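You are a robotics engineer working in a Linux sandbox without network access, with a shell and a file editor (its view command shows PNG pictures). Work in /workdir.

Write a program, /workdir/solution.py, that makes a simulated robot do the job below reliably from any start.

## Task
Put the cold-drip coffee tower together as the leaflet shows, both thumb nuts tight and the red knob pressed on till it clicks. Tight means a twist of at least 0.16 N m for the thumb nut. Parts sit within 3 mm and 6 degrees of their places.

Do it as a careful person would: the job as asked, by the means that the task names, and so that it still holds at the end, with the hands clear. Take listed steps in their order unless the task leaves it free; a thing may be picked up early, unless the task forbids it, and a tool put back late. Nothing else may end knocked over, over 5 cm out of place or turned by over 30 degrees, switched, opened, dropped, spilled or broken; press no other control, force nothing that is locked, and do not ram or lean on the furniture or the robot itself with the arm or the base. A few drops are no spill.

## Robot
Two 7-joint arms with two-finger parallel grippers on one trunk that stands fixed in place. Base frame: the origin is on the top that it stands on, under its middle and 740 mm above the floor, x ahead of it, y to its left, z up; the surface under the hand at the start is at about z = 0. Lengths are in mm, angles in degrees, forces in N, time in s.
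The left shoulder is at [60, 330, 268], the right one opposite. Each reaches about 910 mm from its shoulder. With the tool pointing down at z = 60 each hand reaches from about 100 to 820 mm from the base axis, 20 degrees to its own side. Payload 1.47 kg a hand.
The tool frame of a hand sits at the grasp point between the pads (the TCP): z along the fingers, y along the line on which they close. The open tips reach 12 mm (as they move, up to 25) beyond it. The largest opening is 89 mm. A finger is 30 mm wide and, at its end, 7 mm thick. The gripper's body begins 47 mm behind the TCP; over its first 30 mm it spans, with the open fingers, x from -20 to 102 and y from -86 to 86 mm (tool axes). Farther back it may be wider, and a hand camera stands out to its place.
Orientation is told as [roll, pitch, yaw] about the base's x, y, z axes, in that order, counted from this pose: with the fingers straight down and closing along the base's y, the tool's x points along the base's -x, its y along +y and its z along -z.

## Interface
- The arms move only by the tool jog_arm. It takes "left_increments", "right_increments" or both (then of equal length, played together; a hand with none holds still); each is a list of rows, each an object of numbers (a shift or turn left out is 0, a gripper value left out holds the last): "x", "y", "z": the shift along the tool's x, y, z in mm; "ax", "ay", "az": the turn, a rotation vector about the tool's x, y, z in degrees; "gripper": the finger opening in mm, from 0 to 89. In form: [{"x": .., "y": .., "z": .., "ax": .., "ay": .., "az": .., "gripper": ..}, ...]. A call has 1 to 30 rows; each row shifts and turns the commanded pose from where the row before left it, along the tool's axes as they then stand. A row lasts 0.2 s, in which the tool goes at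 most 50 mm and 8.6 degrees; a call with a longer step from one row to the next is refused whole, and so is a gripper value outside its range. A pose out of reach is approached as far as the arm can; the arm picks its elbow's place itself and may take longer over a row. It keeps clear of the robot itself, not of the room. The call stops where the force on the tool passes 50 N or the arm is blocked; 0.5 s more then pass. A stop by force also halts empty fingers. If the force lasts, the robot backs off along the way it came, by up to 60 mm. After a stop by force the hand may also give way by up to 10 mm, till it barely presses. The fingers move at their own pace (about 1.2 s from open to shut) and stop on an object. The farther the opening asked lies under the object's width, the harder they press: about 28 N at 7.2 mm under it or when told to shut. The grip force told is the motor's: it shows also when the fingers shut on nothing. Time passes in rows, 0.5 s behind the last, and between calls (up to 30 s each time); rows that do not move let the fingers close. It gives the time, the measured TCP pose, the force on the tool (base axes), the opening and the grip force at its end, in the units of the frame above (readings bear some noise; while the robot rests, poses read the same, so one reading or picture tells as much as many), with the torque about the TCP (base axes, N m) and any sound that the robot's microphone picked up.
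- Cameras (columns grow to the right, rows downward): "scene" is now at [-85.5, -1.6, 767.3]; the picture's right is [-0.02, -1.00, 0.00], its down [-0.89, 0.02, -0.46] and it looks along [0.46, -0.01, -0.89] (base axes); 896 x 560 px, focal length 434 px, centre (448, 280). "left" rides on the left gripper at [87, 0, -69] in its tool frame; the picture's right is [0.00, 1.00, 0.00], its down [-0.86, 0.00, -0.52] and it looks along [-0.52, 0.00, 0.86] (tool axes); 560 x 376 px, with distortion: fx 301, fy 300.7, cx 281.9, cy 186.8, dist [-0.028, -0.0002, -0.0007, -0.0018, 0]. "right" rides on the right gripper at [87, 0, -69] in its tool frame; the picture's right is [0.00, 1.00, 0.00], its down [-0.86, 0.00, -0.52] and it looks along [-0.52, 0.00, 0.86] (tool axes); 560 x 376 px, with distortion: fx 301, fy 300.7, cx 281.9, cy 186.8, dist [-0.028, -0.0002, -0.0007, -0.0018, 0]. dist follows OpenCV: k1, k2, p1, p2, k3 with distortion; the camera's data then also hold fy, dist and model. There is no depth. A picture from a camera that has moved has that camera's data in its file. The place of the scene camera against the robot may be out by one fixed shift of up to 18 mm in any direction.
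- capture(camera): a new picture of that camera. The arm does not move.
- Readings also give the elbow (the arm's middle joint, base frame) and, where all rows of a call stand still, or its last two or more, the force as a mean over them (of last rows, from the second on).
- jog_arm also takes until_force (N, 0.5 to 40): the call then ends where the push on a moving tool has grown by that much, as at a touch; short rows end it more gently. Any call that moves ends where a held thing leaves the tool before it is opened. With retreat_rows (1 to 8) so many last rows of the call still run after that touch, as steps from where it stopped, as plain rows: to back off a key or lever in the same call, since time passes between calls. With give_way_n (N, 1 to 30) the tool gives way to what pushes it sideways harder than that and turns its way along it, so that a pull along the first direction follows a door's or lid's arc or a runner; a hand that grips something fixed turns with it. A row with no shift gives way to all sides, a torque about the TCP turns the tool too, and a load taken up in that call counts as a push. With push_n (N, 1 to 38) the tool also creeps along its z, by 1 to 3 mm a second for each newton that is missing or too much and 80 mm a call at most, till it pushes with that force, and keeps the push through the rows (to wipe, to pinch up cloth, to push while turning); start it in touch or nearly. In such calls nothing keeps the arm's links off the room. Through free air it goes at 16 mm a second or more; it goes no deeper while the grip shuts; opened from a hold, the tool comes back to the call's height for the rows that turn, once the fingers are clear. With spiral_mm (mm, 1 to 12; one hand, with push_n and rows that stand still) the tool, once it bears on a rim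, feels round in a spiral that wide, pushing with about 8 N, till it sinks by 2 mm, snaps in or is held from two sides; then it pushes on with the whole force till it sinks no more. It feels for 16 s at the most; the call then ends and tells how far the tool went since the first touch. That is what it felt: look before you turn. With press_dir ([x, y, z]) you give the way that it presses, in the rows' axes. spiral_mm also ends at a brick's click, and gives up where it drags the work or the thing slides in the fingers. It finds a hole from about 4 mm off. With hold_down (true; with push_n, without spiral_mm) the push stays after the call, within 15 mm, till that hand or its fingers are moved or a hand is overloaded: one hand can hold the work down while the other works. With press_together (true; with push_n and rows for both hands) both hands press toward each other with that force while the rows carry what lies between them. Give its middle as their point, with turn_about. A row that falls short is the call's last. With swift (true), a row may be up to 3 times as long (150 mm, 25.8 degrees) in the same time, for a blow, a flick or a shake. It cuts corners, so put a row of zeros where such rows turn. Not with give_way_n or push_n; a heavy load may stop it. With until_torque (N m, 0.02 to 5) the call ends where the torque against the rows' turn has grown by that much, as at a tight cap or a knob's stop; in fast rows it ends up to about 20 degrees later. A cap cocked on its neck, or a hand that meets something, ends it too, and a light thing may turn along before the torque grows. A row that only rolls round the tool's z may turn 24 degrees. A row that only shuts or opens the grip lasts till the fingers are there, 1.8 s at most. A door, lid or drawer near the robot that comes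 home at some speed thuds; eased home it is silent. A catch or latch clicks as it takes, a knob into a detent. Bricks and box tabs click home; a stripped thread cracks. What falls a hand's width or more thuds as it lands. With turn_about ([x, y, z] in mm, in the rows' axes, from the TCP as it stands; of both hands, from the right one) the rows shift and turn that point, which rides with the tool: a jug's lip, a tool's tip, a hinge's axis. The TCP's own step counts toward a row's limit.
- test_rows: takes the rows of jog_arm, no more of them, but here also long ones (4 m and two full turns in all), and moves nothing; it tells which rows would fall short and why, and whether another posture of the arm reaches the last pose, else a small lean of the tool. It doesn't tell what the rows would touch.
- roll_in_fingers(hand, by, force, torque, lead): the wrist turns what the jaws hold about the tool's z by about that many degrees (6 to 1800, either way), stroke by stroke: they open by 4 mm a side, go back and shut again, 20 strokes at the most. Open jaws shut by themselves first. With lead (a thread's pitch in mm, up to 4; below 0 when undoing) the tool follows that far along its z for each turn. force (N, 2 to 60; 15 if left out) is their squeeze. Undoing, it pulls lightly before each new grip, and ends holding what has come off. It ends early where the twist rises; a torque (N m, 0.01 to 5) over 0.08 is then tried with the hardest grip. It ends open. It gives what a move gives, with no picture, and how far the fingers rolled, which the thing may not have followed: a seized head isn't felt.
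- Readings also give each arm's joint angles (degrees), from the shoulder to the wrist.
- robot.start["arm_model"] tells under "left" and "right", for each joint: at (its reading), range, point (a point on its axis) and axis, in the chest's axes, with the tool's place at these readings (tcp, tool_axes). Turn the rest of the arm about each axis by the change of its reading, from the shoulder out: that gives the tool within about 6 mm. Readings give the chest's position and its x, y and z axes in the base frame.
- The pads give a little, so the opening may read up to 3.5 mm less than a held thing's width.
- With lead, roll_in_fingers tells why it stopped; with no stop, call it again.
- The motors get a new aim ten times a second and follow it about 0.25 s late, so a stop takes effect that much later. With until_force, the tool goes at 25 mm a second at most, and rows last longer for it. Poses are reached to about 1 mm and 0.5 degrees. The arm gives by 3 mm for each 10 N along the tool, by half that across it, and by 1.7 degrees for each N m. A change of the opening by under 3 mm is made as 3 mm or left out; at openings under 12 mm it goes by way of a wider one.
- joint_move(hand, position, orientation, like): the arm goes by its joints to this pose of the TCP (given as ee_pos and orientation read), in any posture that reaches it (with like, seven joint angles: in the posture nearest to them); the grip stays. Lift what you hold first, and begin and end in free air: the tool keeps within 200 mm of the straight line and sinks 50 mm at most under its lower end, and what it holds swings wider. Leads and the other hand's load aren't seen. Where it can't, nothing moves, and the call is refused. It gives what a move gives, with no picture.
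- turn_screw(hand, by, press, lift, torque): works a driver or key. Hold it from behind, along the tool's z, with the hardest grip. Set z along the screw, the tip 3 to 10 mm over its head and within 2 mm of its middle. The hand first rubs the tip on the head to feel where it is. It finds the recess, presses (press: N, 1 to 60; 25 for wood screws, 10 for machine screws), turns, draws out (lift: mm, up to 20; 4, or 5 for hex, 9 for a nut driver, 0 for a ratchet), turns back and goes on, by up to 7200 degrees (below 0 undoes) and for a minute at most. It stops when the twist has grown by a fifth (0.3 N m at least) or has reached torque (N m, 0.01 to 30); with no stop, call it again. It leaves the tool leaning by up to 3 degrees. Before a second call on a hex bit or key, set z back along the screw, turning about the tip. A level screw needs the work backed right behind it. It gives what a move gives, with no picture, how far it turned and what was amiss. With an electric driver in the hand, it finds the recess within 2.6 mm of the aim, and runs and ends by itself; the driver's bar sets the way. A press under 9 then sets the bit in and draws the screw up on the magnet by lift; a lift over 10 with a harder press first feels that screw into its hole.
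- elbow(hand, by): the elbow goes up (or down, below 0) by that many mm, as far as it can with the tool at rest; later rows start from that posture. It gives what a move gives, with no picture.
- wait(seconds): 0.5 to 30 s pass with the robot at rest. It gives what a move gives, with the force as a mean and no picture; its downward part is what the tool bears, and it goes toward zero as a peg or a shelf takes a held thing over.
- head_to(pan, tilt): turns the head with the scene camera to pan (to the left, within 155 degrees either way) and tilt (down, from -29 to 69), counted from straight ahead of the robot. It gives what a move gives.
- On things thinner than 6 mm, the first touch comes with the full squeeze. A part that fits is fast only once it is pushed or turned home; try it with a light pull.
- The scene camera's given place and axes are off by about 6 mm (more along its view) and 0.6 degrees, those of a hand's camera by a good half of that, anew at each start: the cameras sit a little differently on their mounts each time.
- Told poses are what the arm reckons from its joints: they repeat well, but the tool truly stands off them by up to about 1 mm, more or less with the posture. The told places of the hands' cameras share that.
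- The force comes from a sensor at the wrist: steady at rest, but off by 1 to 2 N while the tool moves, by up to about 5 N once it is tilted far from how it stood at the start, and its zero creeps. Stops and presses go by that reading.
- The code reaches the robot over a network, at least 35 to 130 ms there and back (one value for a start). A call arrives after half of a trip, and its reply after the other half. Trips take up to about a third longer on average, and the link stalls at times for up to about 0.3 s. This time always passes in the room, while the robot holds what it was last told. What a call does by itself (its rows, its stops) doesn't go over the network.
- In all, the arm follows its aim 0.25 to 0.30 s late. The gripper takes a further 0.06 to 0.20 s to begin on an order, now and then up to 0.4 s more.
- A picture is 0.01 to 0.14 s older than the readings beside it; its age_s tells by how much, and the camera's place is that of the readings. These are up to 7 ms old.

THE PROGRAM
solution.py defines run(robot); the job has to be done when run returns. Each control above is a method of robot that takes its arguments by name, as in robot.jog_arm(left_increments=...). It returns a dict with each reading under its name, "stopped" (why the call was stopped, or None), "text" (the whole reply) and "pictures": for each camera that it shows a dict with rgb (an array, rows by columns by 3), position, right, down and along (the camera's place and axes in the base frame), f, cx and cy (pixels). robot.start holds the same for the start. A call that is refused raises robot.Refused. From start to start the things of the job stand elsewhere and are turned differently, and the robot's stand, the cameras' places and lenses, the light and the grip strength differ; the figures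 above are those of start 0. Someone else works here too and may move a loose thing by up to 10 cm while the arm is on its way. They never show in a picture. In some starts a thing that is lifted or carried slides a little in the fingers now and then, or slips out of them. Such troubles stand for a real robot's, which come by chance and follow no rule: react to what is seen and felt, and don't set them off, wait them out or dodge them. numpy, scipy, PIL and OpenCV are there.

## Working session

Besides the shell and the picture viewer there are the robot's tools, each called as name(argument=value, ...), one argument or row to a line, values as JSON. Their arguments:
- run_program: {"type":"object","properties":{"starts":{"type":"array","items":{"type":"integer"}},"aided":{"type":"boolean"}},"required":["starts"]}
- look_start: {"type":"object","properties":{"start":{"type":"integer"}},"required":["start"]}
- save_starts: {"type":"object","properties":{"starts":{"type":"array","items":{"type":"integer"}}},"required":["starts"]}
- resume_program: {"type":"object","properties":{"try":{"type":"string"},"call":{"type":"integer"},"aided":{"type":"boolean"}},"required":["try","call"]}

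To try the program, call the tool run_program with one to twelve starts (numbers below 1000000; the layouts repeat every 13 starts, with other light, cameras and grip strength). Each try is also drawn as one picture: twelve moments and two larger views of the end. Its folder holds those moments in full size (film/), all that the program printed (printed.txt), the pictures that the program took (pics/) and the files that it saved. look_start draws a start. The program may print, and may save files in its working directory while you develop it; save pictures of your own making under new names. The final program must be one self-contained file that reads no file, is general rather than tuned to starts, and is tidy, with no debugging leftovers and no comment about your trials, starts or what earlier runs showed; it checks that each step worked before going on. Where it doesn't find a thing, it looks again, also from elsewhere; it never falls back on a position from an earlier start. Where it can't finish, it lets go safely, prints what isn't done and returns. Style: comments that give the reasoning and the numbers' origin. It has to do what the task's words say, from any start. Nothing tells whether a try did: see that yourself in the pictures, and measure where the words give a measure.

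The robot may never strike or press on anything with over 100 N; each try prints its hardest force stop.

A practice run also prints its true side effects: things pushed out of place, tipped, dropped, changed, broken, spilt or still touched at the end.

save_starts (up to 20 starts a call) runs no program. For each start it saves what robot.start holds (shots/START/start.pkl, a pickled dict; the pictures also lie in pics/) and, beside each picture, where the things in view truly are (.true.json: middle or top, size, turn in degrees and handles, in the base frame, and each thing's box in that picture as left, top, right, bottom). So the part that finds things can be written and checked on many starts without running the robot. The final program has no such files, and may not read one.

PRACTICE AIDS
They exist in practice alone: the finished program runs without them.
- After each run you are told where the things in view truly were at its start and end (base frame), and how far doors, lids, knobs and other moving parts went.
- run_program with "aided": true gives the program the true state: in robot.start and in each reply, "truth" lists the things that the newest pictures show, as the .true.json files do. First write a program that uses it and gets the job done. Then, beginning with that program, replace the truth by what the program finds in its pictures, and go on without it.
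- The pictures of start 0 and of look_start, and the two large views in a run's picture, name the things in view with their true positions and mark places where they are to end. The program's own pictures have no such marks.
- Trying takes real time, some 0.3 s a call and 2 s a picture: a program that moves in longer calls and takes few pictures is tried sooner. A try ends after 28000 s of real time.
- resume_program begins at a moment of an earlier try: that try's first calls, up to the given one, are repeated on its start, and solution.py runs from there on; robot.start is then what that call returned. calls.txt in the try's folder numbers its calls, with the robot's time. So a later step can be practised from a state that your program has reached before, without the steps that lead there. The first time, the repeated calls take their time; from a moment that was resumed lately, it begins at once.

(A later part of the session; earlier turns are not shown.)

```bash
cd /workdir && ls -la . src dev && cat build.sh && wc -l src/*.py && cat src/00_head.py src/10_shapes.py
```

```text
.:
total 52
drwxr-xr-x 10 agent agent 4096 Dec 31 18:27 .
drwxr-xr-x 22 root  root  4096 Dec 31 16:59 ..
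drwxr-xr-x  2 agent agent 4096 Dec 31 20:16 __pycache__
-rw-r--r--  1 agent agent  199 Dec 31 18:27 build.sh
drwxr-xr-x  2 agent agent 4096 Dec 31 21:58 dev
drwxr-xr-x  2 agent agent 4096 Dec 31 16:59 pics
drwxr-xr-x 33 agent agent 4096 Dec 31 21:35 runs
drwxr-xr-x 23 agent agent 4096 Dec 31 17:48 shots
-rw-r--r--  1 agent agent 1632 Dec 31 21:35 solution.py
drwxr-xr-x  2 agent agent 4096 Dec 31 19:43 src
drwxr-xr-x  3 agent agent 4096 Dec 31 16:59 start0
drwxr-xr-x  2 agent agent 4096 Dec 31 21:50 tmp

dev:
total 84
drwxr-xr-x  2 agent agent 4096 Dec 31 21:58 .
drwxr-xr-x 10 agent agent 4096 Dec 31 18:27 ..
-rw-r--r--  1 agent agent 4958 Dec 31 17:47 base.py
-rw-r--r--  1 agent agent 1530 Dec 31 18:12 colstat.py
-rw-r--r--  1 agent agent 2053 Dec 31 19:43 hook.py
-rw-r--r--  1 agent agent  960 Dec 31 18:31 maps.py
-rw-r--r--  1 agent agent 1005 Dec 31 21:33 show.py
-rw-r--r--  1 agent agent 1024 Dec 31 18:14 t_cal.py
-rw-r--r--  1 agent agent 1664 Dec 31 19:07 t_dims.py
-rw-r--r--  1 agent agent 1832 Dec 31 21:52 t_held.py
-rw-r--r--  1 agent agent 2593 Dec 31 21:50 t_parts.py
-rw-r--r--  1 agent agent 2345 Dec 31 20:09 t_plan.py
-rw-r--r--  1 agent agent 2486 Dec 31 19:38 t_search.py
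-rw-r--r--  1 agent agent  956 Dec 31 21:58 t_slides.py
-rw-r--r--  1 agent agent  382 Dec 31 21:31 times.py
-rw-r--r--  1 agent agent 4017 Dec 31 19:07 v.py
-rw-r--r--  1 agent agent 1512 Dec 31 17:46 viz.py
-rw-r--r--  1 agent agent  677 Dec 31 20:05 wire.py
-rw-r--r--  1 agent agent 1632 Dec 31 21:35 x_ins.py
-rw-r--r--  1 agent agent 2445 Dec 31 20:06 x_self.py

src:
total 104
drwxr-xr-x  2 agent agent  4096 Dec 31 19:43 .
drwxr-xr-x 10 agent agent  4096 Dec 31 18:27 ..
-rw-r--r--  1 agent agent  1606 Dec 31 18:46 00_head.py
-rw-r--r--  1 agent agent  9626 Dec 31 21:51 10_shapes.py
-rw-r--r--  1 agent agent 14996 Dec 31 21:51 20_view.py
-rw-r--r--  1 agent agent  5041 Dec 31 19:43 30_search.py
-rw-r--r--  1 agent agent  9972 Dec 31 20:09 40_arm.py
-rw-r--r--  1 agent agent  6006 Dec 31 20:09 50_cell.py
-rw-r--r--  1 agent agent  9243 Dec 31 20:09 60_survey.py
-rw-r--r--  1 agent agent  7714 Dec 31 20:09 70_plan.py
-rw-r--r--  1 agent agent 15222 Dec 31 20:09 80_job.py
#!/bin/sh
# sh build.sh [dev]
cd /workdir
if [ "$1" = dev ]; then cat src/*.py dev/hook.py > solution.py; else cat src/*.py | python3 dev/strip.py > solution.py; fi
python3 -m py_compile solution.py
   68 src/00_head.py
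  181 src/10_shapes.py
  271 src/20_view.py
   95 src/30_search.py
  194 src/40_arm.py
  125 src/50_cell.py
  181 src/60_survey.py
  135 src/70_plan.py
  316 src/80_job.py
 1566 total
"""Assembles the cold-drip coffee tower."""

import collections
import functools
import itertools

import cv2
import numpy as np
from scipy.spatial import ConvexHull
from scipy.spatial.transform import Rotation

UP = np.array([0.0, 0.0, 1.0])
DOWN = np.diag([-1.0, 1.0, -1.0])  # the tool's axes at roll = pitch = yaw = 0
SEE_THROUGH = ("glass", "blue")


def heading(degrees):
    a = np.radians(degrees)
    return np.stack([np.cos(a), np.sin(a), np.zeros_like(a)], -1)


def bearing(v):
    return float(np.degrees(np.arctan2(v[1], v[0])))


def wrap(degrees, period=360):
    return (degrees + period / 2) % period - period / 2


def turn(vector):
    """The rotation matrix of a rotation vector in degrees."""
    return cv2.Rodrigues(np.radians(np.asarray(vector, float)))[0]


def turn_z(degrees):
    return turn(UP * degrees)


def turn_vector(R):
    return Rotation.from_matrix(R).as_rotvec(degrees=True)


def unit(v):
    return v / np.maximum(np.linalg.norm(v, axis=-1, keepdims=True), 1e-9)


def flat(v):
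    """A vector's level part."""
    return np.asarray(v, float) * (1, 1, 0)


def length(v):
    return float(np.linalg.norm(v))


def tool_axes(camera, tilt=0.0):
    """The tool's axes with the fingers down and the camera on the side of that
    bearing; `tilt` swings the fingertips toward the camera's side."""
    return turn_z(camera + 180) @ DOWN @ turn((0, tilt, 0))


def camera_side(R):
    """The bearing of the hand's camera; the closing line gives it at any tilt."""
    return bearing(R[:, 1]) + 90


class Trouble(Exception):
    """Something did not go as planned."""


# ---------------------------------------------------------------- shapes

class Solid:
    """An upright prism in its thing's frame: a rectangle of half sizes `half`
    grown by the radius r (r_top at the top), so a cylinder if half is zero.
    `holes` are (x, radius) pairs on its long axis; one sees `through` some."""

    def __init__(self, colour, z0, z1, r, r_top=None, half=(0, 0), at=(0, 0), holes=(), through=False):
        self.colour, self.z0, self.z1, self.holes, self.through = colour, z0, z1, holes, through
        self.r0, self.r1 = r, r if r_top is None else r_top
        self.half, self.at = np.array(half, float), np.array(at, float)

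    def distance(self, pts):
        """Signed distance of points from the surface, below 0 inside."""
        xy = pts[..., :2] - self.at
        z = pts[..., 2]
        q = np.abs(xy) - self.half
        side = np.linalg.norm(np.maximum(q, 0), axis=-1) + np.minimum(q.max(-1), 0)
        side = side - np.interp(z, (self.z0, self.z1), (self.r0, self.r1))
        for x, r in self.holes:
            side = np.maximum(side, r - np.hypot(xy[..., 0] - x, xy[..., 1]))
        lid = np.maximum(self.z0 - z, z - self.z1)
        outside = np.hypot(np.maximum(side, 0), np.maximum(lid, 0))
        return outside + np.minimum(np.maximum(side, lid), 0)

    def outline(self, top, step):
        """Points about `step` apart round the top or foot, and their outward normals."""
        r, z = (self.r1, self.z1) if top else (self.r0, self.z0)
        n = max(2, int(r * np.pi / 2 / step + 0.5))
        signs = np.array([(1, 1), (-1, 1), (-1, -1), (1, -1), (1, 1)]) * self.half
        pts, normals = [], []
        for k in range(4):
            arc = heading(90 * (k + (np.arange(n) + 0.5) / n))
            m = int(np.linalg.norm(signs[k + 1] - signs[k]) / step)
            along = (np.arange(m)[:, None] + 0.5) / max(m, 1)
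            side = np.tile(heading(90 * (k + 1)), (m, 1))
            core = np.vstack([np.tile(signs[k], (n, 1)), signs[k] + along * (signs[k + 1] - signs[k])])
            normals.append(np.vstack([arc, side]))
            pts.append(np.c_[core + self.at, np.full(n + m, z)] + r * normals[-1])
        return np.vstack(pts), np.vstack(normals)

    def hole_outline(self, hole, top, step):
        """Points round a hole's upper or lower rim, and their normals into the hole."""
        x, r = hole
        n = max(16, int(2 * np.pi * r / step))
        out = heading(360 * np.arange(n) / n)
        return np.r_[self.at + (x, 0), self.z1 if top else self.z0] + r * out, -out


def post(x):
    return [Solid("brass", 22.4, 24, 11.2, at=(x, 0)), Solid("brass", 24, 118.3, 7.75, at=(x, 0)),
            Solid("brass", 118.3, 195.5, 5.35, at=(x, 0)), Solid("brass", 195.5, 216.3, 2.93, at=(x, 0))]


def board(colour, holes):
    """A shelf: 10 mm thick, but its outline is that of the 9.3 mm under the chamfer."""
    return [Solid(colour, 0, 9.3, 8, half=(67, 21), holes=holes, through=True)]


# The kit's sizes, measured in close views from the hand cameras. Every thing's
# frame has its origin under the middle of its foot, x along its length.
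POST_X = 58.0
SHAPES = {
    "base": [Solid("black", 0, 22.4, 1, half=(84, 54), holes=[(0, 30)])] + post(-POST_X) + post(POST_X),
    "carafe": [Solid("glass", 0, 28.4, 29), Solid("green", 28.4, 34.9, 29.2, holes=[(0, 28.5)]),
               Solid("glass", 34.9, 41.3, 29.2), Solid("glass", 41.3, 51, 29.2, 22.3),
               Solid("glass", 51, 62, 22.5, holes=[(0, 19.7)])],
    "funnel": [Solid("black", 0, 7, 18.5), Solid("black", 7, 17, 24)],
    "walnut": board("brown", [(-POST_X, 6.1), (0, 21.9), (POST_X, 6.1)]),
    "cylinder": [Solid("glass", 0, 29.5, 21), Solid("red", 29.5, 39.7, 26, holes=[(0, 21)]),
                 Solid("glass", 39.7, 58, 21.2, holes=[(0, 18.8)])],
    "filter": [Solid("white", 0, 2, 17), Solid("white", 2, 72, 3)],
    "dish": [Solid("brass", 0, 6, 17, holes=[(0, 4.4)]), Solid("brass", 6, 15, 22.9, holes=[(0, 20)])],
    "beech": board("beech", [(-POST_X, 3.6), (0, 14.8), (POST_X, 3.6)]),
    "nut": [Solid("brass", 0, 5, 7.7), Solid("brass", 5, 15.1, 11.6), Solid("brass", 15.1, 17.8, 8.5, 4.5)],
    "tank": [Solid("blue", 0, 19.5, 14), Solid("blue", 19.5, 78, 28.1, holes=[(0, 25.8)])],
    "valve": [Solid("brass", 0, 8, 3.5), Solid("brass", 8, 30, 7.3), Solid("brass", 30, 33, 12.4),
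              Solid("brass", 33, 98, 4), Solid("brass", 98, 107.5, 2.45)],
    "lid": [Solid("brown", 0, 6.5, 24.4), Solid("brown", 6.5, 14.5, 28.1, holes=[(0, 4.7)])],
    "knob": [Solid("red", 0, 2.7, 7.3, 9.85), Solid("red", 2.7, 13.2, 9.85), Solid("red", 13.2, 16, 9.85, 7.1)],
    "holder": [Solid("beech", 0, 32, 2, half=(60, 28), holes=[(-25, 15)])],
    # The leaflet leans back on a prop; steps of a staircase stand for its slope.
    "leaflet": [Solid("white", 22 * k, 22 * k + 22, 1, half=(209, 95 - 8 * k), at=(0, 8 * k)) for k in range(12)],
    # The robot's own camera mast: pedestal, plate and the pole that leans back.
    "mast": [Solid("black", 0, 50, 51), Solid("black", 50, 84, 38),
             Solid("black", 84, 101, 4, half=(85, 21), at=(-22, 0))]
            + [Solid("black", z, z + 100, 16, half=(16, 0), at=(16 - 0.13 * z, 0)) for z in range(101, 601, 100)],
    # The flange and column under one of its shoulders.
    "column": [Solid("white", 0, 15, 64), Solid("white", 15, 200, 48), Solid("white", 200, 330, 70)],
}


class Thing:
    """A shape at a place: position `p` of its foot and rotation `R`."""

    def __init__(self, kind, p, yaw=0.0, R=None, solids=None):
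        self.kind, self.p = kind, np.array(p, float)
        self.R = turn_z(yaw) if R is None else R
        self.solids = solids or SHAPES[kind]
        self.height = max(s.z1 for s in self.solids)
        self.is_round = not any(s.half.any() for s in self.solids)
        self.radius = max(np.linalg.norm(np.abs(s.at) + s.half) + max(s.r0, s.r1) for s in self.solids)

    @property
    def yaw(self):
        return bearing(self.R[:, 0])

    def world(self, pts):
        return np.asarray(pts, float) @ self.R.T + self.p

    def local(self, pts):
        return (np.asarray(pts, float) - self.p) @ self.R

    def moved(self, p, R=None):
        return Thing(self.kind, p, R=self.R if R is None else R, solids=self.solids)

    def seen_from(self, p, R):
        """The thing in the frame of a tool at that pose."""
        return self.moved((self.p - p) @ R, R.T @ self.R)

    def carried_by(self, p, R):
        """The reverse: a thing given in a tool's frame, with the tool at that pose."""
        return self.moved(p + R @ self.p, R @ self.R)

    def distance(self, pts, clear=False, exact=40):
        """Signed distance of world points, a lower bound beyond `exact` mm.
        With `clear`, glass counts as air."""
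        local = self.local(pts)
        rough = np.maximum(np.hypot(local[..., 0], local[..., 1]) - self.radius, local[..., 2] - self.height)
        near = rough < exact
        if near.any():
            found = [s.distance(local[near]) for s in self.solids if not (clear and s.colour in SEE_THROUGH)]
            rough[near] = np.min(found, axis=0) if found else exact
        return rough

    def rims(self):
        """World points round the top and foot of each of its solids."""
        return self.world(np.vstack([s.outline(top, 6)[0] for s in self.solids for top in (False, True)]))


def tip_reach(opening):
    """How far the fingertips stand beyond the TCP (found by touching the table)."""
    return float(np.interp(opening, (0, 15, 30, 45, 60, 75, 89), (24.4, 25.3, 25.0, 23.8, 21.1, 17.5, 12.6)))


def fingers(p, R, opening):
    """The two fingers of a hand at that pose, as a thing that hides others."""
    tip = tip_reach(opening)
    solids = []
    for side in (-1, 1):
        solids += [Solid("black", tip - 12, tip, 0.5, half=(15.5, 3.5), at=(0, side * (opening / 2 + 3.5))),
                   Solid("black", tip - 42, tip - 10, 0.5, half=(15.5, 7.5), at=(0, side * (opening / 2 + 7.5))),
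                   Solid("black", -70, tip - 38, 0.5, half=(15.5, 18), at=(0, side * (opening / 2 + 20)))]
    return Thing("fingers", p, R=R, solids=solids)


def box(x, y, z):
    """Points 5 mm apart over the faces of a box, given as three (from, to) pairs."""
    ticks = [np.linspace(a, b, int(abs(b - a) / 5) + 2) for a, b in (x, y, z)]
    pts = np.stack(np.meshgrid(*ticks), -1).reshape(-1, 3)
    return pts[((pts == pts.min(0)) | (pts == pts.max(0))).any(1)]


@functools.lru_cache(maxsize=None)
def hand_points(opening):
    """The hand's skin in its tool frame, as measured in the other hand's pictures."""
    tip, inner = tip_reach(opening), opening / 2
    knuckle = np.interp(opening, (0, 24, 58, 89), (56, 65, 79, 87))
    knuckle_z = tip - np.interp(opening, (0, 24, 58, 89), (62, 67, 74, 80))
    half = [box((-15.5, 15.5), (inner, inner + 7.5), (tip - 11, tip)),
            box((-16, 16), (inner, inner + 15), (tip - 45, tip - 10))]
    for share in np.linspace(0, 1, 9):
        y, z = inner + 17 + share * (knuckle - inner - 17), tip - 45 + share * (knuckle_z - tip + 45)
        half += [box((-8, 8), (y - 4, y), (z - 4, z + 3))]
    half += [box((-8, 8), (52, knuckle), (knuckle_z - 20, knuckle_z))]
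    body = [box((-x, x), (-53, 53), z) for x, z in ((21, (-77, -47)), (30, (-105, -77)), (37, (-160, -105)))]
    camera = [box((-57, -30), (-18, 18), (-121, -79)), box((78, 114), (-14, 14), (-102, -66))]
    camera += [box((x, x + 4), (-6, 6), (0.62 * x - 152, 0.62 * x - 136)) for x in range(37, 80, 6)]
    return np.vstack(half + [pts * (1, -1, 1) for pts in half] + body + camera)
```

```bash
cd /workdir && cat src/20_view.py src/30_search.py
```

```text
# ---------------------------------------------------------------- pictures

# Colours as log(red/green), log(blue/green) and log(brightness), each counted
# from the table's own, which takes out the light and the camera's colour cast:
# middle and spread, as sampled from the parts.
COLOURS = {
    "table": ((0.0, 0.0, -0.1), (0.035, 0.035, 0.35)),
    "glass": ((0.065, 0.085, 0.0), (0.035, 0.035, 0.2)),
    "white": ((0.19, 0.10, 0.2), (0.05, 0.06, 0.25)),
    "black": ((0.19, 0.13, -1.0), (0.09, 0.09, 0.4)),
    "brown": ((0.52, -0.10, -0.75), (0.12, 0.09, 0.3)),
    "beech": ((0.46, -0.29, -0.1), (0.08, 0.08, 0.25)),
    "brass": ((0.47, -0.95, -0.55), (0.14, 0.35, 0.5)),
    "red": ((1.15, 0.0, -0.45), (0.28, 0.15, 0.3)),
    "green": ((-0.12, 0.0, -0.4), (0.03, 0.04, 0.2)),
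    "blue": ((-0.05, 0.27, -0.2), (0.08, 0.08, 0.22)),
}
TABLE_RGB = np.array([120.0, 145.0, 127.0])


class View:
    """A picture with its camera's pose (`eye`, and `axes` as columns)."""

    def __init__(self, picture, near=()):
        self.rgb = picture["rgb"]
        self.size = np.array(self.rgb.shape[1::-1])
        self.told_eye = np.array(picture["position"], float)
        told = np.array([picture[k] for k in ("right", "down", "along")], float).T
        self.told_axes = Rotation.from_matrix(told).as_matrix()
        self.told_focal = np.array([picture["f"], picture.get("fy", picture["f"])], float)
        self.centre = np.array([picture["cx"], picture["cy"]], float)
        self.dist = np.array(picture.get("dist", np.zeros(5)), float)
        self.near = list(near)  # the robot's own parts that hide things
        self.correct(np.zeros(7))
        self.classify()

    def correct(self, mount):
        """Applies a mount error: shift (mm) and turn (degrees) in the camera's
        own axes, and the focal length's error (percent)."""
        self.eye = self.told_eye + self.told_axes @ mount[:3]
        self.axes = self.told_axes @ turn(mount[3:6])
        self.focal = self.told_focal * (1 + mount[6] / 100)

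    def classify(self):
        """Balances the picture on the green table and gives each pixel's odds for each colour."""
        soft = cv2.GaussianBlur(self.rgb.astype(np.float32), (0, 0), 0.7) + 6
        few = cv2.resize(soft, None, fx=0.25, fy=0.25, interpolation=cv2.INTER_AREA).reshape(-1, 3)
        u, v = np.log(few[:, 0] / few[:, 1]), np.log(few[:, 2] / few[:, 1])
        green = (u + v < -0.17) & (u < -0.05) & (v < 0) & (v > -0.35) & (few[:, 1] > 60)
        table = np.median(few[green], axis=0) if green.sum() > 50 else TABLE_RGB
        self.even = (self.rgb * (TABLE_RGB / table)).astype(np.float32)
        log = np.log(soft / table.astype(np.float32))
        self.tint = np.dstack([log[..., 0] - log[..., 1], log[..., 2] - log[..., 1], log.mean(2)])
        odds = {}
        for name, (middle, spread) in COLOURS.items():
            off = (self.tint - np.float32(middle)) / np.float32(spread)
            odds[name] = (1 + np.einsum("ijk,ijk->ij", off, off) / 6) ** -4.5
        total = sum(odds.values()) + 0.002
        self.odds = {name: o / total for name, o in odds.items()}

    def project(self, pts):
        cam = (np.asarray(pts, float) - self.eye) @ self.axes
        depth = np.maximum(cam[..., 2], 1.0)
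        # The clip keeps points far outside the picture from folding back into it.
        x, y = np.clip(cam[..., 0] / depth, -2.2, 2.2), np.clip(cam[..., 1] / depth, -2.2, 2.2)
        k1, k2, p1, p2, k3 = self.dist
        r = x * x + y * y
        gain = 1 + r * (k1 + r * (k2 + r * k3))
        bent = np.stack([x * gain + 2 * p1 * x * y + p2 * (r + 2 * x * x),
                         y * gain + p1 * (r + 2 * y * y) + 2 * p2 * x * y], -1)
        return bent * self.focal + self.centre

    def on_level(self, px, z):
        """Where the rays of pixels meet the level z."""
        px = (np.asarray(px, float).reshape(-1, 1, 2) - self.centre) / self.focal
        rays = np.c_[cv2.undistortPoints(px, np.eye(3), self.dist)[:, 0], np.ones(len(px))] @ self.axes.T
        return self.eye + rays * ((z - self.eye[2]) / np.minimum(rays[:, 2], -1e-3))[:, None]

    def shows(self, px, margin=0):
        return np.all((px >= margin) & (px <= self.size - 1 - margin), axis=-1)

    def sample(self, image, px):
        px = px.astype(np.float32)
        return cv2.remap(image, px[..., 0], px[..., 1], cv2.INTER_LINEAR, borderMode=cv2.BORDER_REPLICATE)

    def uncovered(self, things):
        """A picture that is 0 where these things or the robot's own show, else 1."""
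        mask = np.ones(self.size[::-1], np.uint8)
        for thing in things + self.near:
            for solid in thing.solids:
                pts = thing.world(np.vstack([solid.outline(top, 12)[0] for top in (False, True)]))
                pts = pts[(pts - self.eye) @ self.axes[:, 2] > 15]
                if len(pts) > 2:
                    cv2.fillConvexPoly(mask, cv2.convexHull(self.project(pts).round().astype(np.int32)), 0)
        return cv2.erode(mask, np.ones((3, 3))).astype(np.float32)

    def share(self, colour, thing, others):
        """How much of a thing's outline has that colour; 0 if too little of it is in sight."""
        own = (1 - self.uncovered([thing])) * self.uncovered(others)
        return float((self.odds[colour] * own).sum() / max(own.sum(), 60))

    def hidden(self, pts, things, first=1.5):
        """Which points have one of the things between them and the camera."""
        steps = first + np.r_[np.arange(0, 20, 1.5), np.arange(20, 260, 4.0)]
        gap = np.linalg.norm(self.eye - pts, axis=1, keepdims=True)
        way = pts[:, None] + unit(self.eye - pts)[:, None] * np.minimum(steps, gap)[..., None]
        blocked = np.zeros(len(pts), bool)
        for thing in things + self.near:
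            blocked |= (thing.distance(way, clear=True) < -0.15).any(1)
        return blocked


# ---------------------------------------------------------------- fine fit on edges

def solid_edges(solid, solids, eye, focal):
    """The edges that one of a thing's solids shows to an eye, in the thing's frame. Each is
    its points, their directions along it, those away from the solid, and whether it rims a hole."""
    step = 2 * np.linalg.norm(eye - np.r_[solid.at, solid.z1]) / focal
    slope = (solid.r0 - solid.r1) / (solid.z1 - solid.z0)
    in_sight = (eye[2] < solid.z0, eye[2] > solid.z1)  # the faces at its foot and top
    for top in (False, True):
        if top and any(s.colour == solid.colour and s.z0 == solid.z1 and s.r0 > solid.r1 + 1 for s in solids):
            continue
        p, n = solid.outline(top, step)
        facing = np.einsum("ij,ij->i", unit(n + slope * UP), unit(eye - p))
        # Glass and brass show the whole rim of such a face. A wall seen at a grazing
        # angle mirrors the room, and its two edges get mixed up.
        keep = ((facing < 0) | (solid.colour in SEE_THROUGH + ("brass",))) if in_sight[top] else facing > 0.2
        yield p[keep], np.cross(UP, n[keep]), n[keep], False
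    if not solid.half.any() and solid.z1 - solid.z0 > 2.5:
        rel = eye - np.r_[solid.at, solid.z0]
        cosine = (solid.r0 - slope * rel[2]) / max(np.hypot(*rel[:2]), 1e-6)
        n = max(1, int((solid.z1 - solid.z0) / step / 2))
        share = (np.arange(n)[:, None] + 0.5) / n
        for side in (-1, 1) if abs(cosine) < 0.95 else ():
            out = heading(bearing(rel) + side * np.degrees(np.arccos(cosine)))
            low = np.r_[solid.at, solid.z0] + solid.r0 * out
            rise = np.r_[solid.at, solid.z1] + solid.r1 * out - low
            yield low + share * rise, np.tile(unit(rise), (n, 1)), np.tile(out, (n, 1)), False
    for hole, top in itertools.product(solid.holes, (True, False) if solid.through else (True,)):
        p, n = solid.hole_outline(hole, top, step)
        # Of a through hole only the outline counts: its upper rim is chamfered.
        keep = ((np.einsum("ij,ij->i", n, eye - p) > 0) != in_sight[top]) | (not solid.through)
        yield p[keep], np.cross(UP, n[keep]), n[keep], True


def model_edges(thing, view, others):
    """A thing's visible edge points in its own frame, with their normals in the
    picture (pointing off the thing), their solids' numbers and their weights."""
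    eye = thing.local(view.eye)
    # The points of one edge err alike, so those of a long edge count less each.
    edges = [(p, along, away, np.full((len(p), 3), (i, min(1, (12 / len(p)) ** 0.5), of_hole)))
             for i, s in enumerate(thing.solids)
             for p, along, away, of_hole in solid_edges(s, thing.solids, eye, view.focal[0]) if len(p)]
    pts, along, away, tags = (np.vstack(column) for column in zip(*edges))
    owner = tags[:, 0].astype(int)
    px = view.project(thing.world(pts))
    normal = unit(view.project(thing.world(pts + 0.1 * along)) - px)[:, ::-1] * (1, -1)
    outward = np.einsum("ij,ij->i", normal, view.project(thing.world(pts + 0.1 * away)) - px)
    normal *= np.sign(outward)[:, None]
    keep = view.shows(px, 4)
    # Behind a point a little off an outer edge must not lie the same material, or
    # there is no contrast to go by; and the point must see the camera.
    beside = pts + 0.6 * away
    behind = beside[:, None] + unit(beside - eye)[:, None] * np.r_[0, 2, 4, 7, 10, 14:130:6][:, None]
    colours = np.array([s.colour for s in thing.solids])[owner]
    for i, solid in enumerate(thing.solids):
        same = keep & (colours == solid.colour) & (owner != i) & (tags[:, 2] == 0)
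        if solid.colour not in SEE_THROUGH and same.any():
            keep[same] = (solid.distance(behind[same]) > 0).all(1)
    keep[keep] = ~view.hidden(thing.world(pts[keep] + 0.3 * away[keep]), others + [thing])
    model_edges.away = away[keep]
    return pts[keep], normal[keep], owner[keep], tags[keep, 1]


def measure_edges(view, px, normal, colour, reach):
    """Looks along the normals, `reach` pixels each way, for the border of a
    colour. Gives its offsets and a weight from 0 to 1 for their clearness."""
    steps = np.arange(-reach - 3, reach + 3.01, 0.5)
    line = px[:, None] + normal[:, None] * steps[:, None]
    side = normal[:, None, ::-1] * (1, -1)
    profile = sum(view.sample(view.even, line + k * side) for k in (-1, 0, 1)) / 3
    change = profile[:, 2:] - profile[:, :-2]
    if colour in ("brass", "red", "blue"):
        # Curved, shiny things change in brightness near their border, so a
        # change along their own colour counts little.
        u, v, _ = COLOURS[colour][0]
        own = unit(TABLE_RGB * np.exp([u, 0, v]))
        change = change - 0.8 * (change @ own)[..., None] * own
    strength = np.linalg.norm(change, axis=2)[:, 3:-3]
    odds = view.sample(view.odds[colour], line)
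    border = np.clip(odds[:, :-8] - odds[:, 8:], 0, 1)
    steps = steps[4:-4]
    score = strength * np.exp(-0.5 * (steps / reach) ** 2) * (border + (0.02 if reach > 3 else 0.5))
    rows = np.arange(len(px))[:, None]
    best = np.clip(score.argmax(1), 2, len(steps) - 3)[:, None]
    best = best - 1 + strength[rows, best + np.arange(-1, 2)].argmax(1)[:, None]
    a, b, c = strength[rows, best + np.arange(-1, 2)].T
    peak = (b >= a) & (b >= c)
    offset = steps[best[:, 0]] + 0.25 * np.clip((a - c) / np.minimum(a - 2 * b + c, -1e-6), -1, 1)
    full = 6.0 if colour in SEE_THROUGH else 14.0
    return offset, peak * np.clip(b / full - 0.3, 0, 1)


LAST = []


def fit(free, views, others=(), mount=None, reaches=(9, 6, 3, 2, 2)):
    """Moves things until their edges lie on those of the pictures.

    `free` pairs each thing with how far it may be off: mm along and degrees
    about its own axes. With `mount`, the camera's mount error is fitted too, in
    place. Gives, for each thing, the share of its edge that was found."""
    spread = np.concatenate([np.asarray(s, float) for _, s in free] + [[4, 4, 4, 0.6, 0.6, 0.6, 0.3]])
    if mount is None:
        spread[-7:] = 0
    total = np.zeros(len(spread))
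    if mount is not None:
        total[-7:] = mount
    things = [thing for thing, _ in free]
    for reach in reaches:
        rows, offsets, weights, source = [], [], [], []
        LAST.clear()
        for view, (k, thing) in itertools.product(views, enumerate(things)):
            rest = [t for t in things + list(others) if t is not thing]
            pts, normal, owner, worth = model_edges(thing, view, rest)
            if not len(pts):
                continue
            world = thing.world(pts)
            px = view.project(world)
            offset, weight = np.zeros(len(px)), np.zeros(len(px))
            colours = np.array([thing.solids[i].colour for i in owner])
            for colour in set(colours):
                m = colours == colour
                offset[m], weight[m] = measure_edges(view, px[m], normal[m], colour, reach)
            # How far each point moves along its normal for 1 mm along x, y and z.
            slope = np.stack([np.einsum("ij,ij->i", normal, view.project(world + 0.01 * e) - px) * 100
                              for e in np.eye(3)], 1)
            row = np.zeros((len(px), len(spread)))
            own = slope @ thing.R
            row[:, 6 * k:6 * k + 6] = np.c_[own, np.radians(np.cross(pts, own))]
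            row[:, -7:] = np.c_[-slope @ view.told_axes, -np.radians(np.cross(world - view.eye, slope)) @ view.axes,
                                np.einsum("ij,ij->i", normal, px - view.centre) / 100]
            rows.append(row), offsets.append(offset), weights.append(weight * worth), source.append(np.full(len(px), k))
            LAST.append((view, thing, pts, owner, model_edges.away, own, colours))
        if not rows:
            return [0.0] * len(things)
        rows, offsets, weights, source = map(np.concatenate, (rows, offsets, weights, source))
        # Neighbouring points err alike, so each counts as if it were good to 1.5 px only.
        scaled = rows * spread / 1.5
        prior = np.divide(total, spread, out=np.zeros_like(total), where=spread > 0)
        step = np.zeros(len(spread))
        for cut in np.geomspace(1.5 * reach, max(0.9, 0.4 * reach), 6):
            miss = offsets - rows @ (step * spread)
            w = weights * np.clip(1 - (miss / cut) ** 2, 0, 1) ** 2
            step = np.linalg.solve(scaled.T @ (scaled * w[:, None]) + np.eye(len(spread)),
                                   scaled.T @ (w * offsets / 1.5) - prior)
        step *= spread
        total += step
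        for k, thing in enumerate(things):
            thing.p = thing.p + thing.R @ step[6 * k:6 * k + 3]
            thing.R = thing.R @ turn(step[6 * k + 3:6 * k + 6])
        if mount is not None:
            mount[:] = total[-7:]
            for view in views:
                view.correct(mount)
    found = (np.abs(offsets - rows @ step) < 0.8) & (weights > 0.05)
    fit.last = (rows, offsets - rows @ step, weights, source, spread, total)
    return [float(found[source == k].sum() / max((source == k).sum(), 20)) for k in range(len(things))]


# ---------------------------------------------------------------- search

def cut(colour, z, r, half=(0, 0), holes=()):
    """A level cut through a thing: its colour and height, its outline, and the
    outline of the band round it, in which that colour is not expected."""
    return colour, z, Solid(colour, -1e3, 1e3, r, half=half, holes=holes), Solid(colour, -1e3, 1e3, r + 12, half=half)


def leaflet_cut(z, front):
    """A strip of the leaflet's sloping face; it has a border only at its ends and under its foot."""
    middle = 0.73 * z - 81
    return ("white", z, Solid("white", -1e3, 1e3, 0, half=(209, 14), at=(0, middle)),
            Solid("white", -1e3, 1e3, 0, half=(270, 14 + front / 2), at=(0, middle - front / 2)))


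# What to look for. A tall thing is cut twice: only at its true place do both cuts fit.
CUTS = {
    "leaflet": [leaflet_cut(0, 20), leaflet_cut(0, 20), leaflet_cut(50, 0), leaflet_cut(100, 0)],
    "base": [cut("black", 4, 1, (84, 54)), cut("black", 22, 1, (84, 54))],
    "carafe": [cut("glass", 3, 29), cut("glass", 45, 27), cut("glass", 62, 23)],
    "funnel": [cut("black", 12, 24)],
    "walnut": [cut("brown", 7, 8, (67, 21), [(0, 20)])],
    "cylinder": [cut("red", 35, 26, holes=[(0, 19)])],
    "filter": [cut("white", 1, 17)],
    "dish": [cut("brass", 12, 23)],
    "beech": [cut("beech", 7, 8, (67, 21), [(0, 13)])],
    "nut": [cut("brass", 12, 11.7)],
    "tank": [cut("blue", 21, 28), cut("blue", 77, 28)],
    "lid": [cut("brown", 12, 28)],
    "knob": [cut("red", 7, 10)],
    "holder": [cut("beech", 3, 2, (60, 28)), cut("beech", 31, 2, (60, 28))],
}
CELL = 2.5  # mm; about a pixel of the scene camera


class Map:
    """Pictures laid over each other on the table, within `reach` mm of a middle."""

    def __init__(self, views, middle=(400, 0), reach=(560, 720)):
        self.views = views
        ticks = [np.arange(m - r, m + r, CELL) for m, r in zip(middle, np.broadcast_to(reach, 2))]
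        self.grid = np.stack(np.meshgrid(*ticks, [0.0], indexing="ij"), -1)[:, :, 0]
        self.pixels = {}

    def evidence(self, colour, z, masks):
        """For each cell of the level z: 1 if it has that colour, -1 if one sees the
        table through it, 0 if it is hidden. One view's say is enough for 0.8."""
        if z not in self.pixels:
            coarse = self.grid[::4, ::4] + z * UP
            size = (4 * coarse.shape[1], 4 * coarse.shape[0])
            self.pixels[z] = [cv2.resize(view.project(coarse + (1.5 * CELL, 1.5 * CELL, 0)).astype(np.float32), size)
                              [:self.grid.shape[0], :self.grid.shape[1]] for view in self.views]
        votes = np.zeros(self.grid.shape[:2] + (2,), np.float32)
        for view, px, mask in zip(self.views, self.pixels[z], masks):
            odds = np.dstack([view.odds[colour] * mask, view.odds["table"] * mask])
            votes += cv2.remap(odds, px, None, cv2.INTER_LINEAR)
        return (votes[..., 0] - votes[..., 1]) / (votes.sum(2) + 0.25)

    @staticmethod
    def patterns(inner, outer, yaw):
        """Weights for the mean inside an outline and for that in the band round it."""
        n = int((length(np.abs(outer.at) + outer.half) + outer.r0) / CELL) + 1
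        ticks = CELL * np.arange(-n, n + 1)
        pts = np.stack(np.meshgrid(ticks, ticks, [0.0], indexing="ij"), -1)[:, :, 0] @ turn_z(yaw)
        gap = inner.distance(pts)
        inside = np.clip(0.5 - gap / CELL, 0, 1)
        band = np.clip(np.minimum(gap - 1.5, -outer.distance(pts)) / CELL, 0, 1)
        return np.float32(inside / inside.sum()), np.float32(band / band.sum())

    def best(self, kind, known):
        """The likeliest place for a thing among the known ones, and its score from
        0 to 1: its colour must show inside its outline, and the table round it."""
        thing = Thing(kind, (0, 0, 0))
        masks = [view.uncovered(known) for view in self.views]
        layers = [(self.evidence(colour, z, masks), inner, outer) for colour, z, inner, outer in CUTS[kind]]
        free = np.ones(self.grid.shape[:2], np.float32)
        for other in known:
            # Parts may stand on a shelf, but not in anything else.
            if other.height > 10 or not thing.is_round:
                free[other.distance(self.grid + 3 * UP) < 5] = 0

        def at_yaw(yaw):
            inside, band = np.mean([[cv2.filter2D(layer, -1, weights, borderType=cv2.BORDER_CONSTANT)
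                                     for weights in self.patterns(inner, outer, yaw)]
                                    for layer, inner, outer in layers], axis=0)
            score = free * np.sqrt(np.maximum(inside, 0) * np.maximum(-band, 0))
            return float(score.max()), yaw, np.unravel_index(score.argmax(), score.shape)

        found = at_yaw(0.0)
        if not thing.is_round:
            found = max(map(at_yaw, np.arange(0, 360 if kind == "leaflet" else 180, 10.0)))
            found = max(map(at_yaw, found[1] + np.arange(-4, 4.1, 2)))
        return found[0], Thing(kind, self.grid[found[2]], found[1])
```

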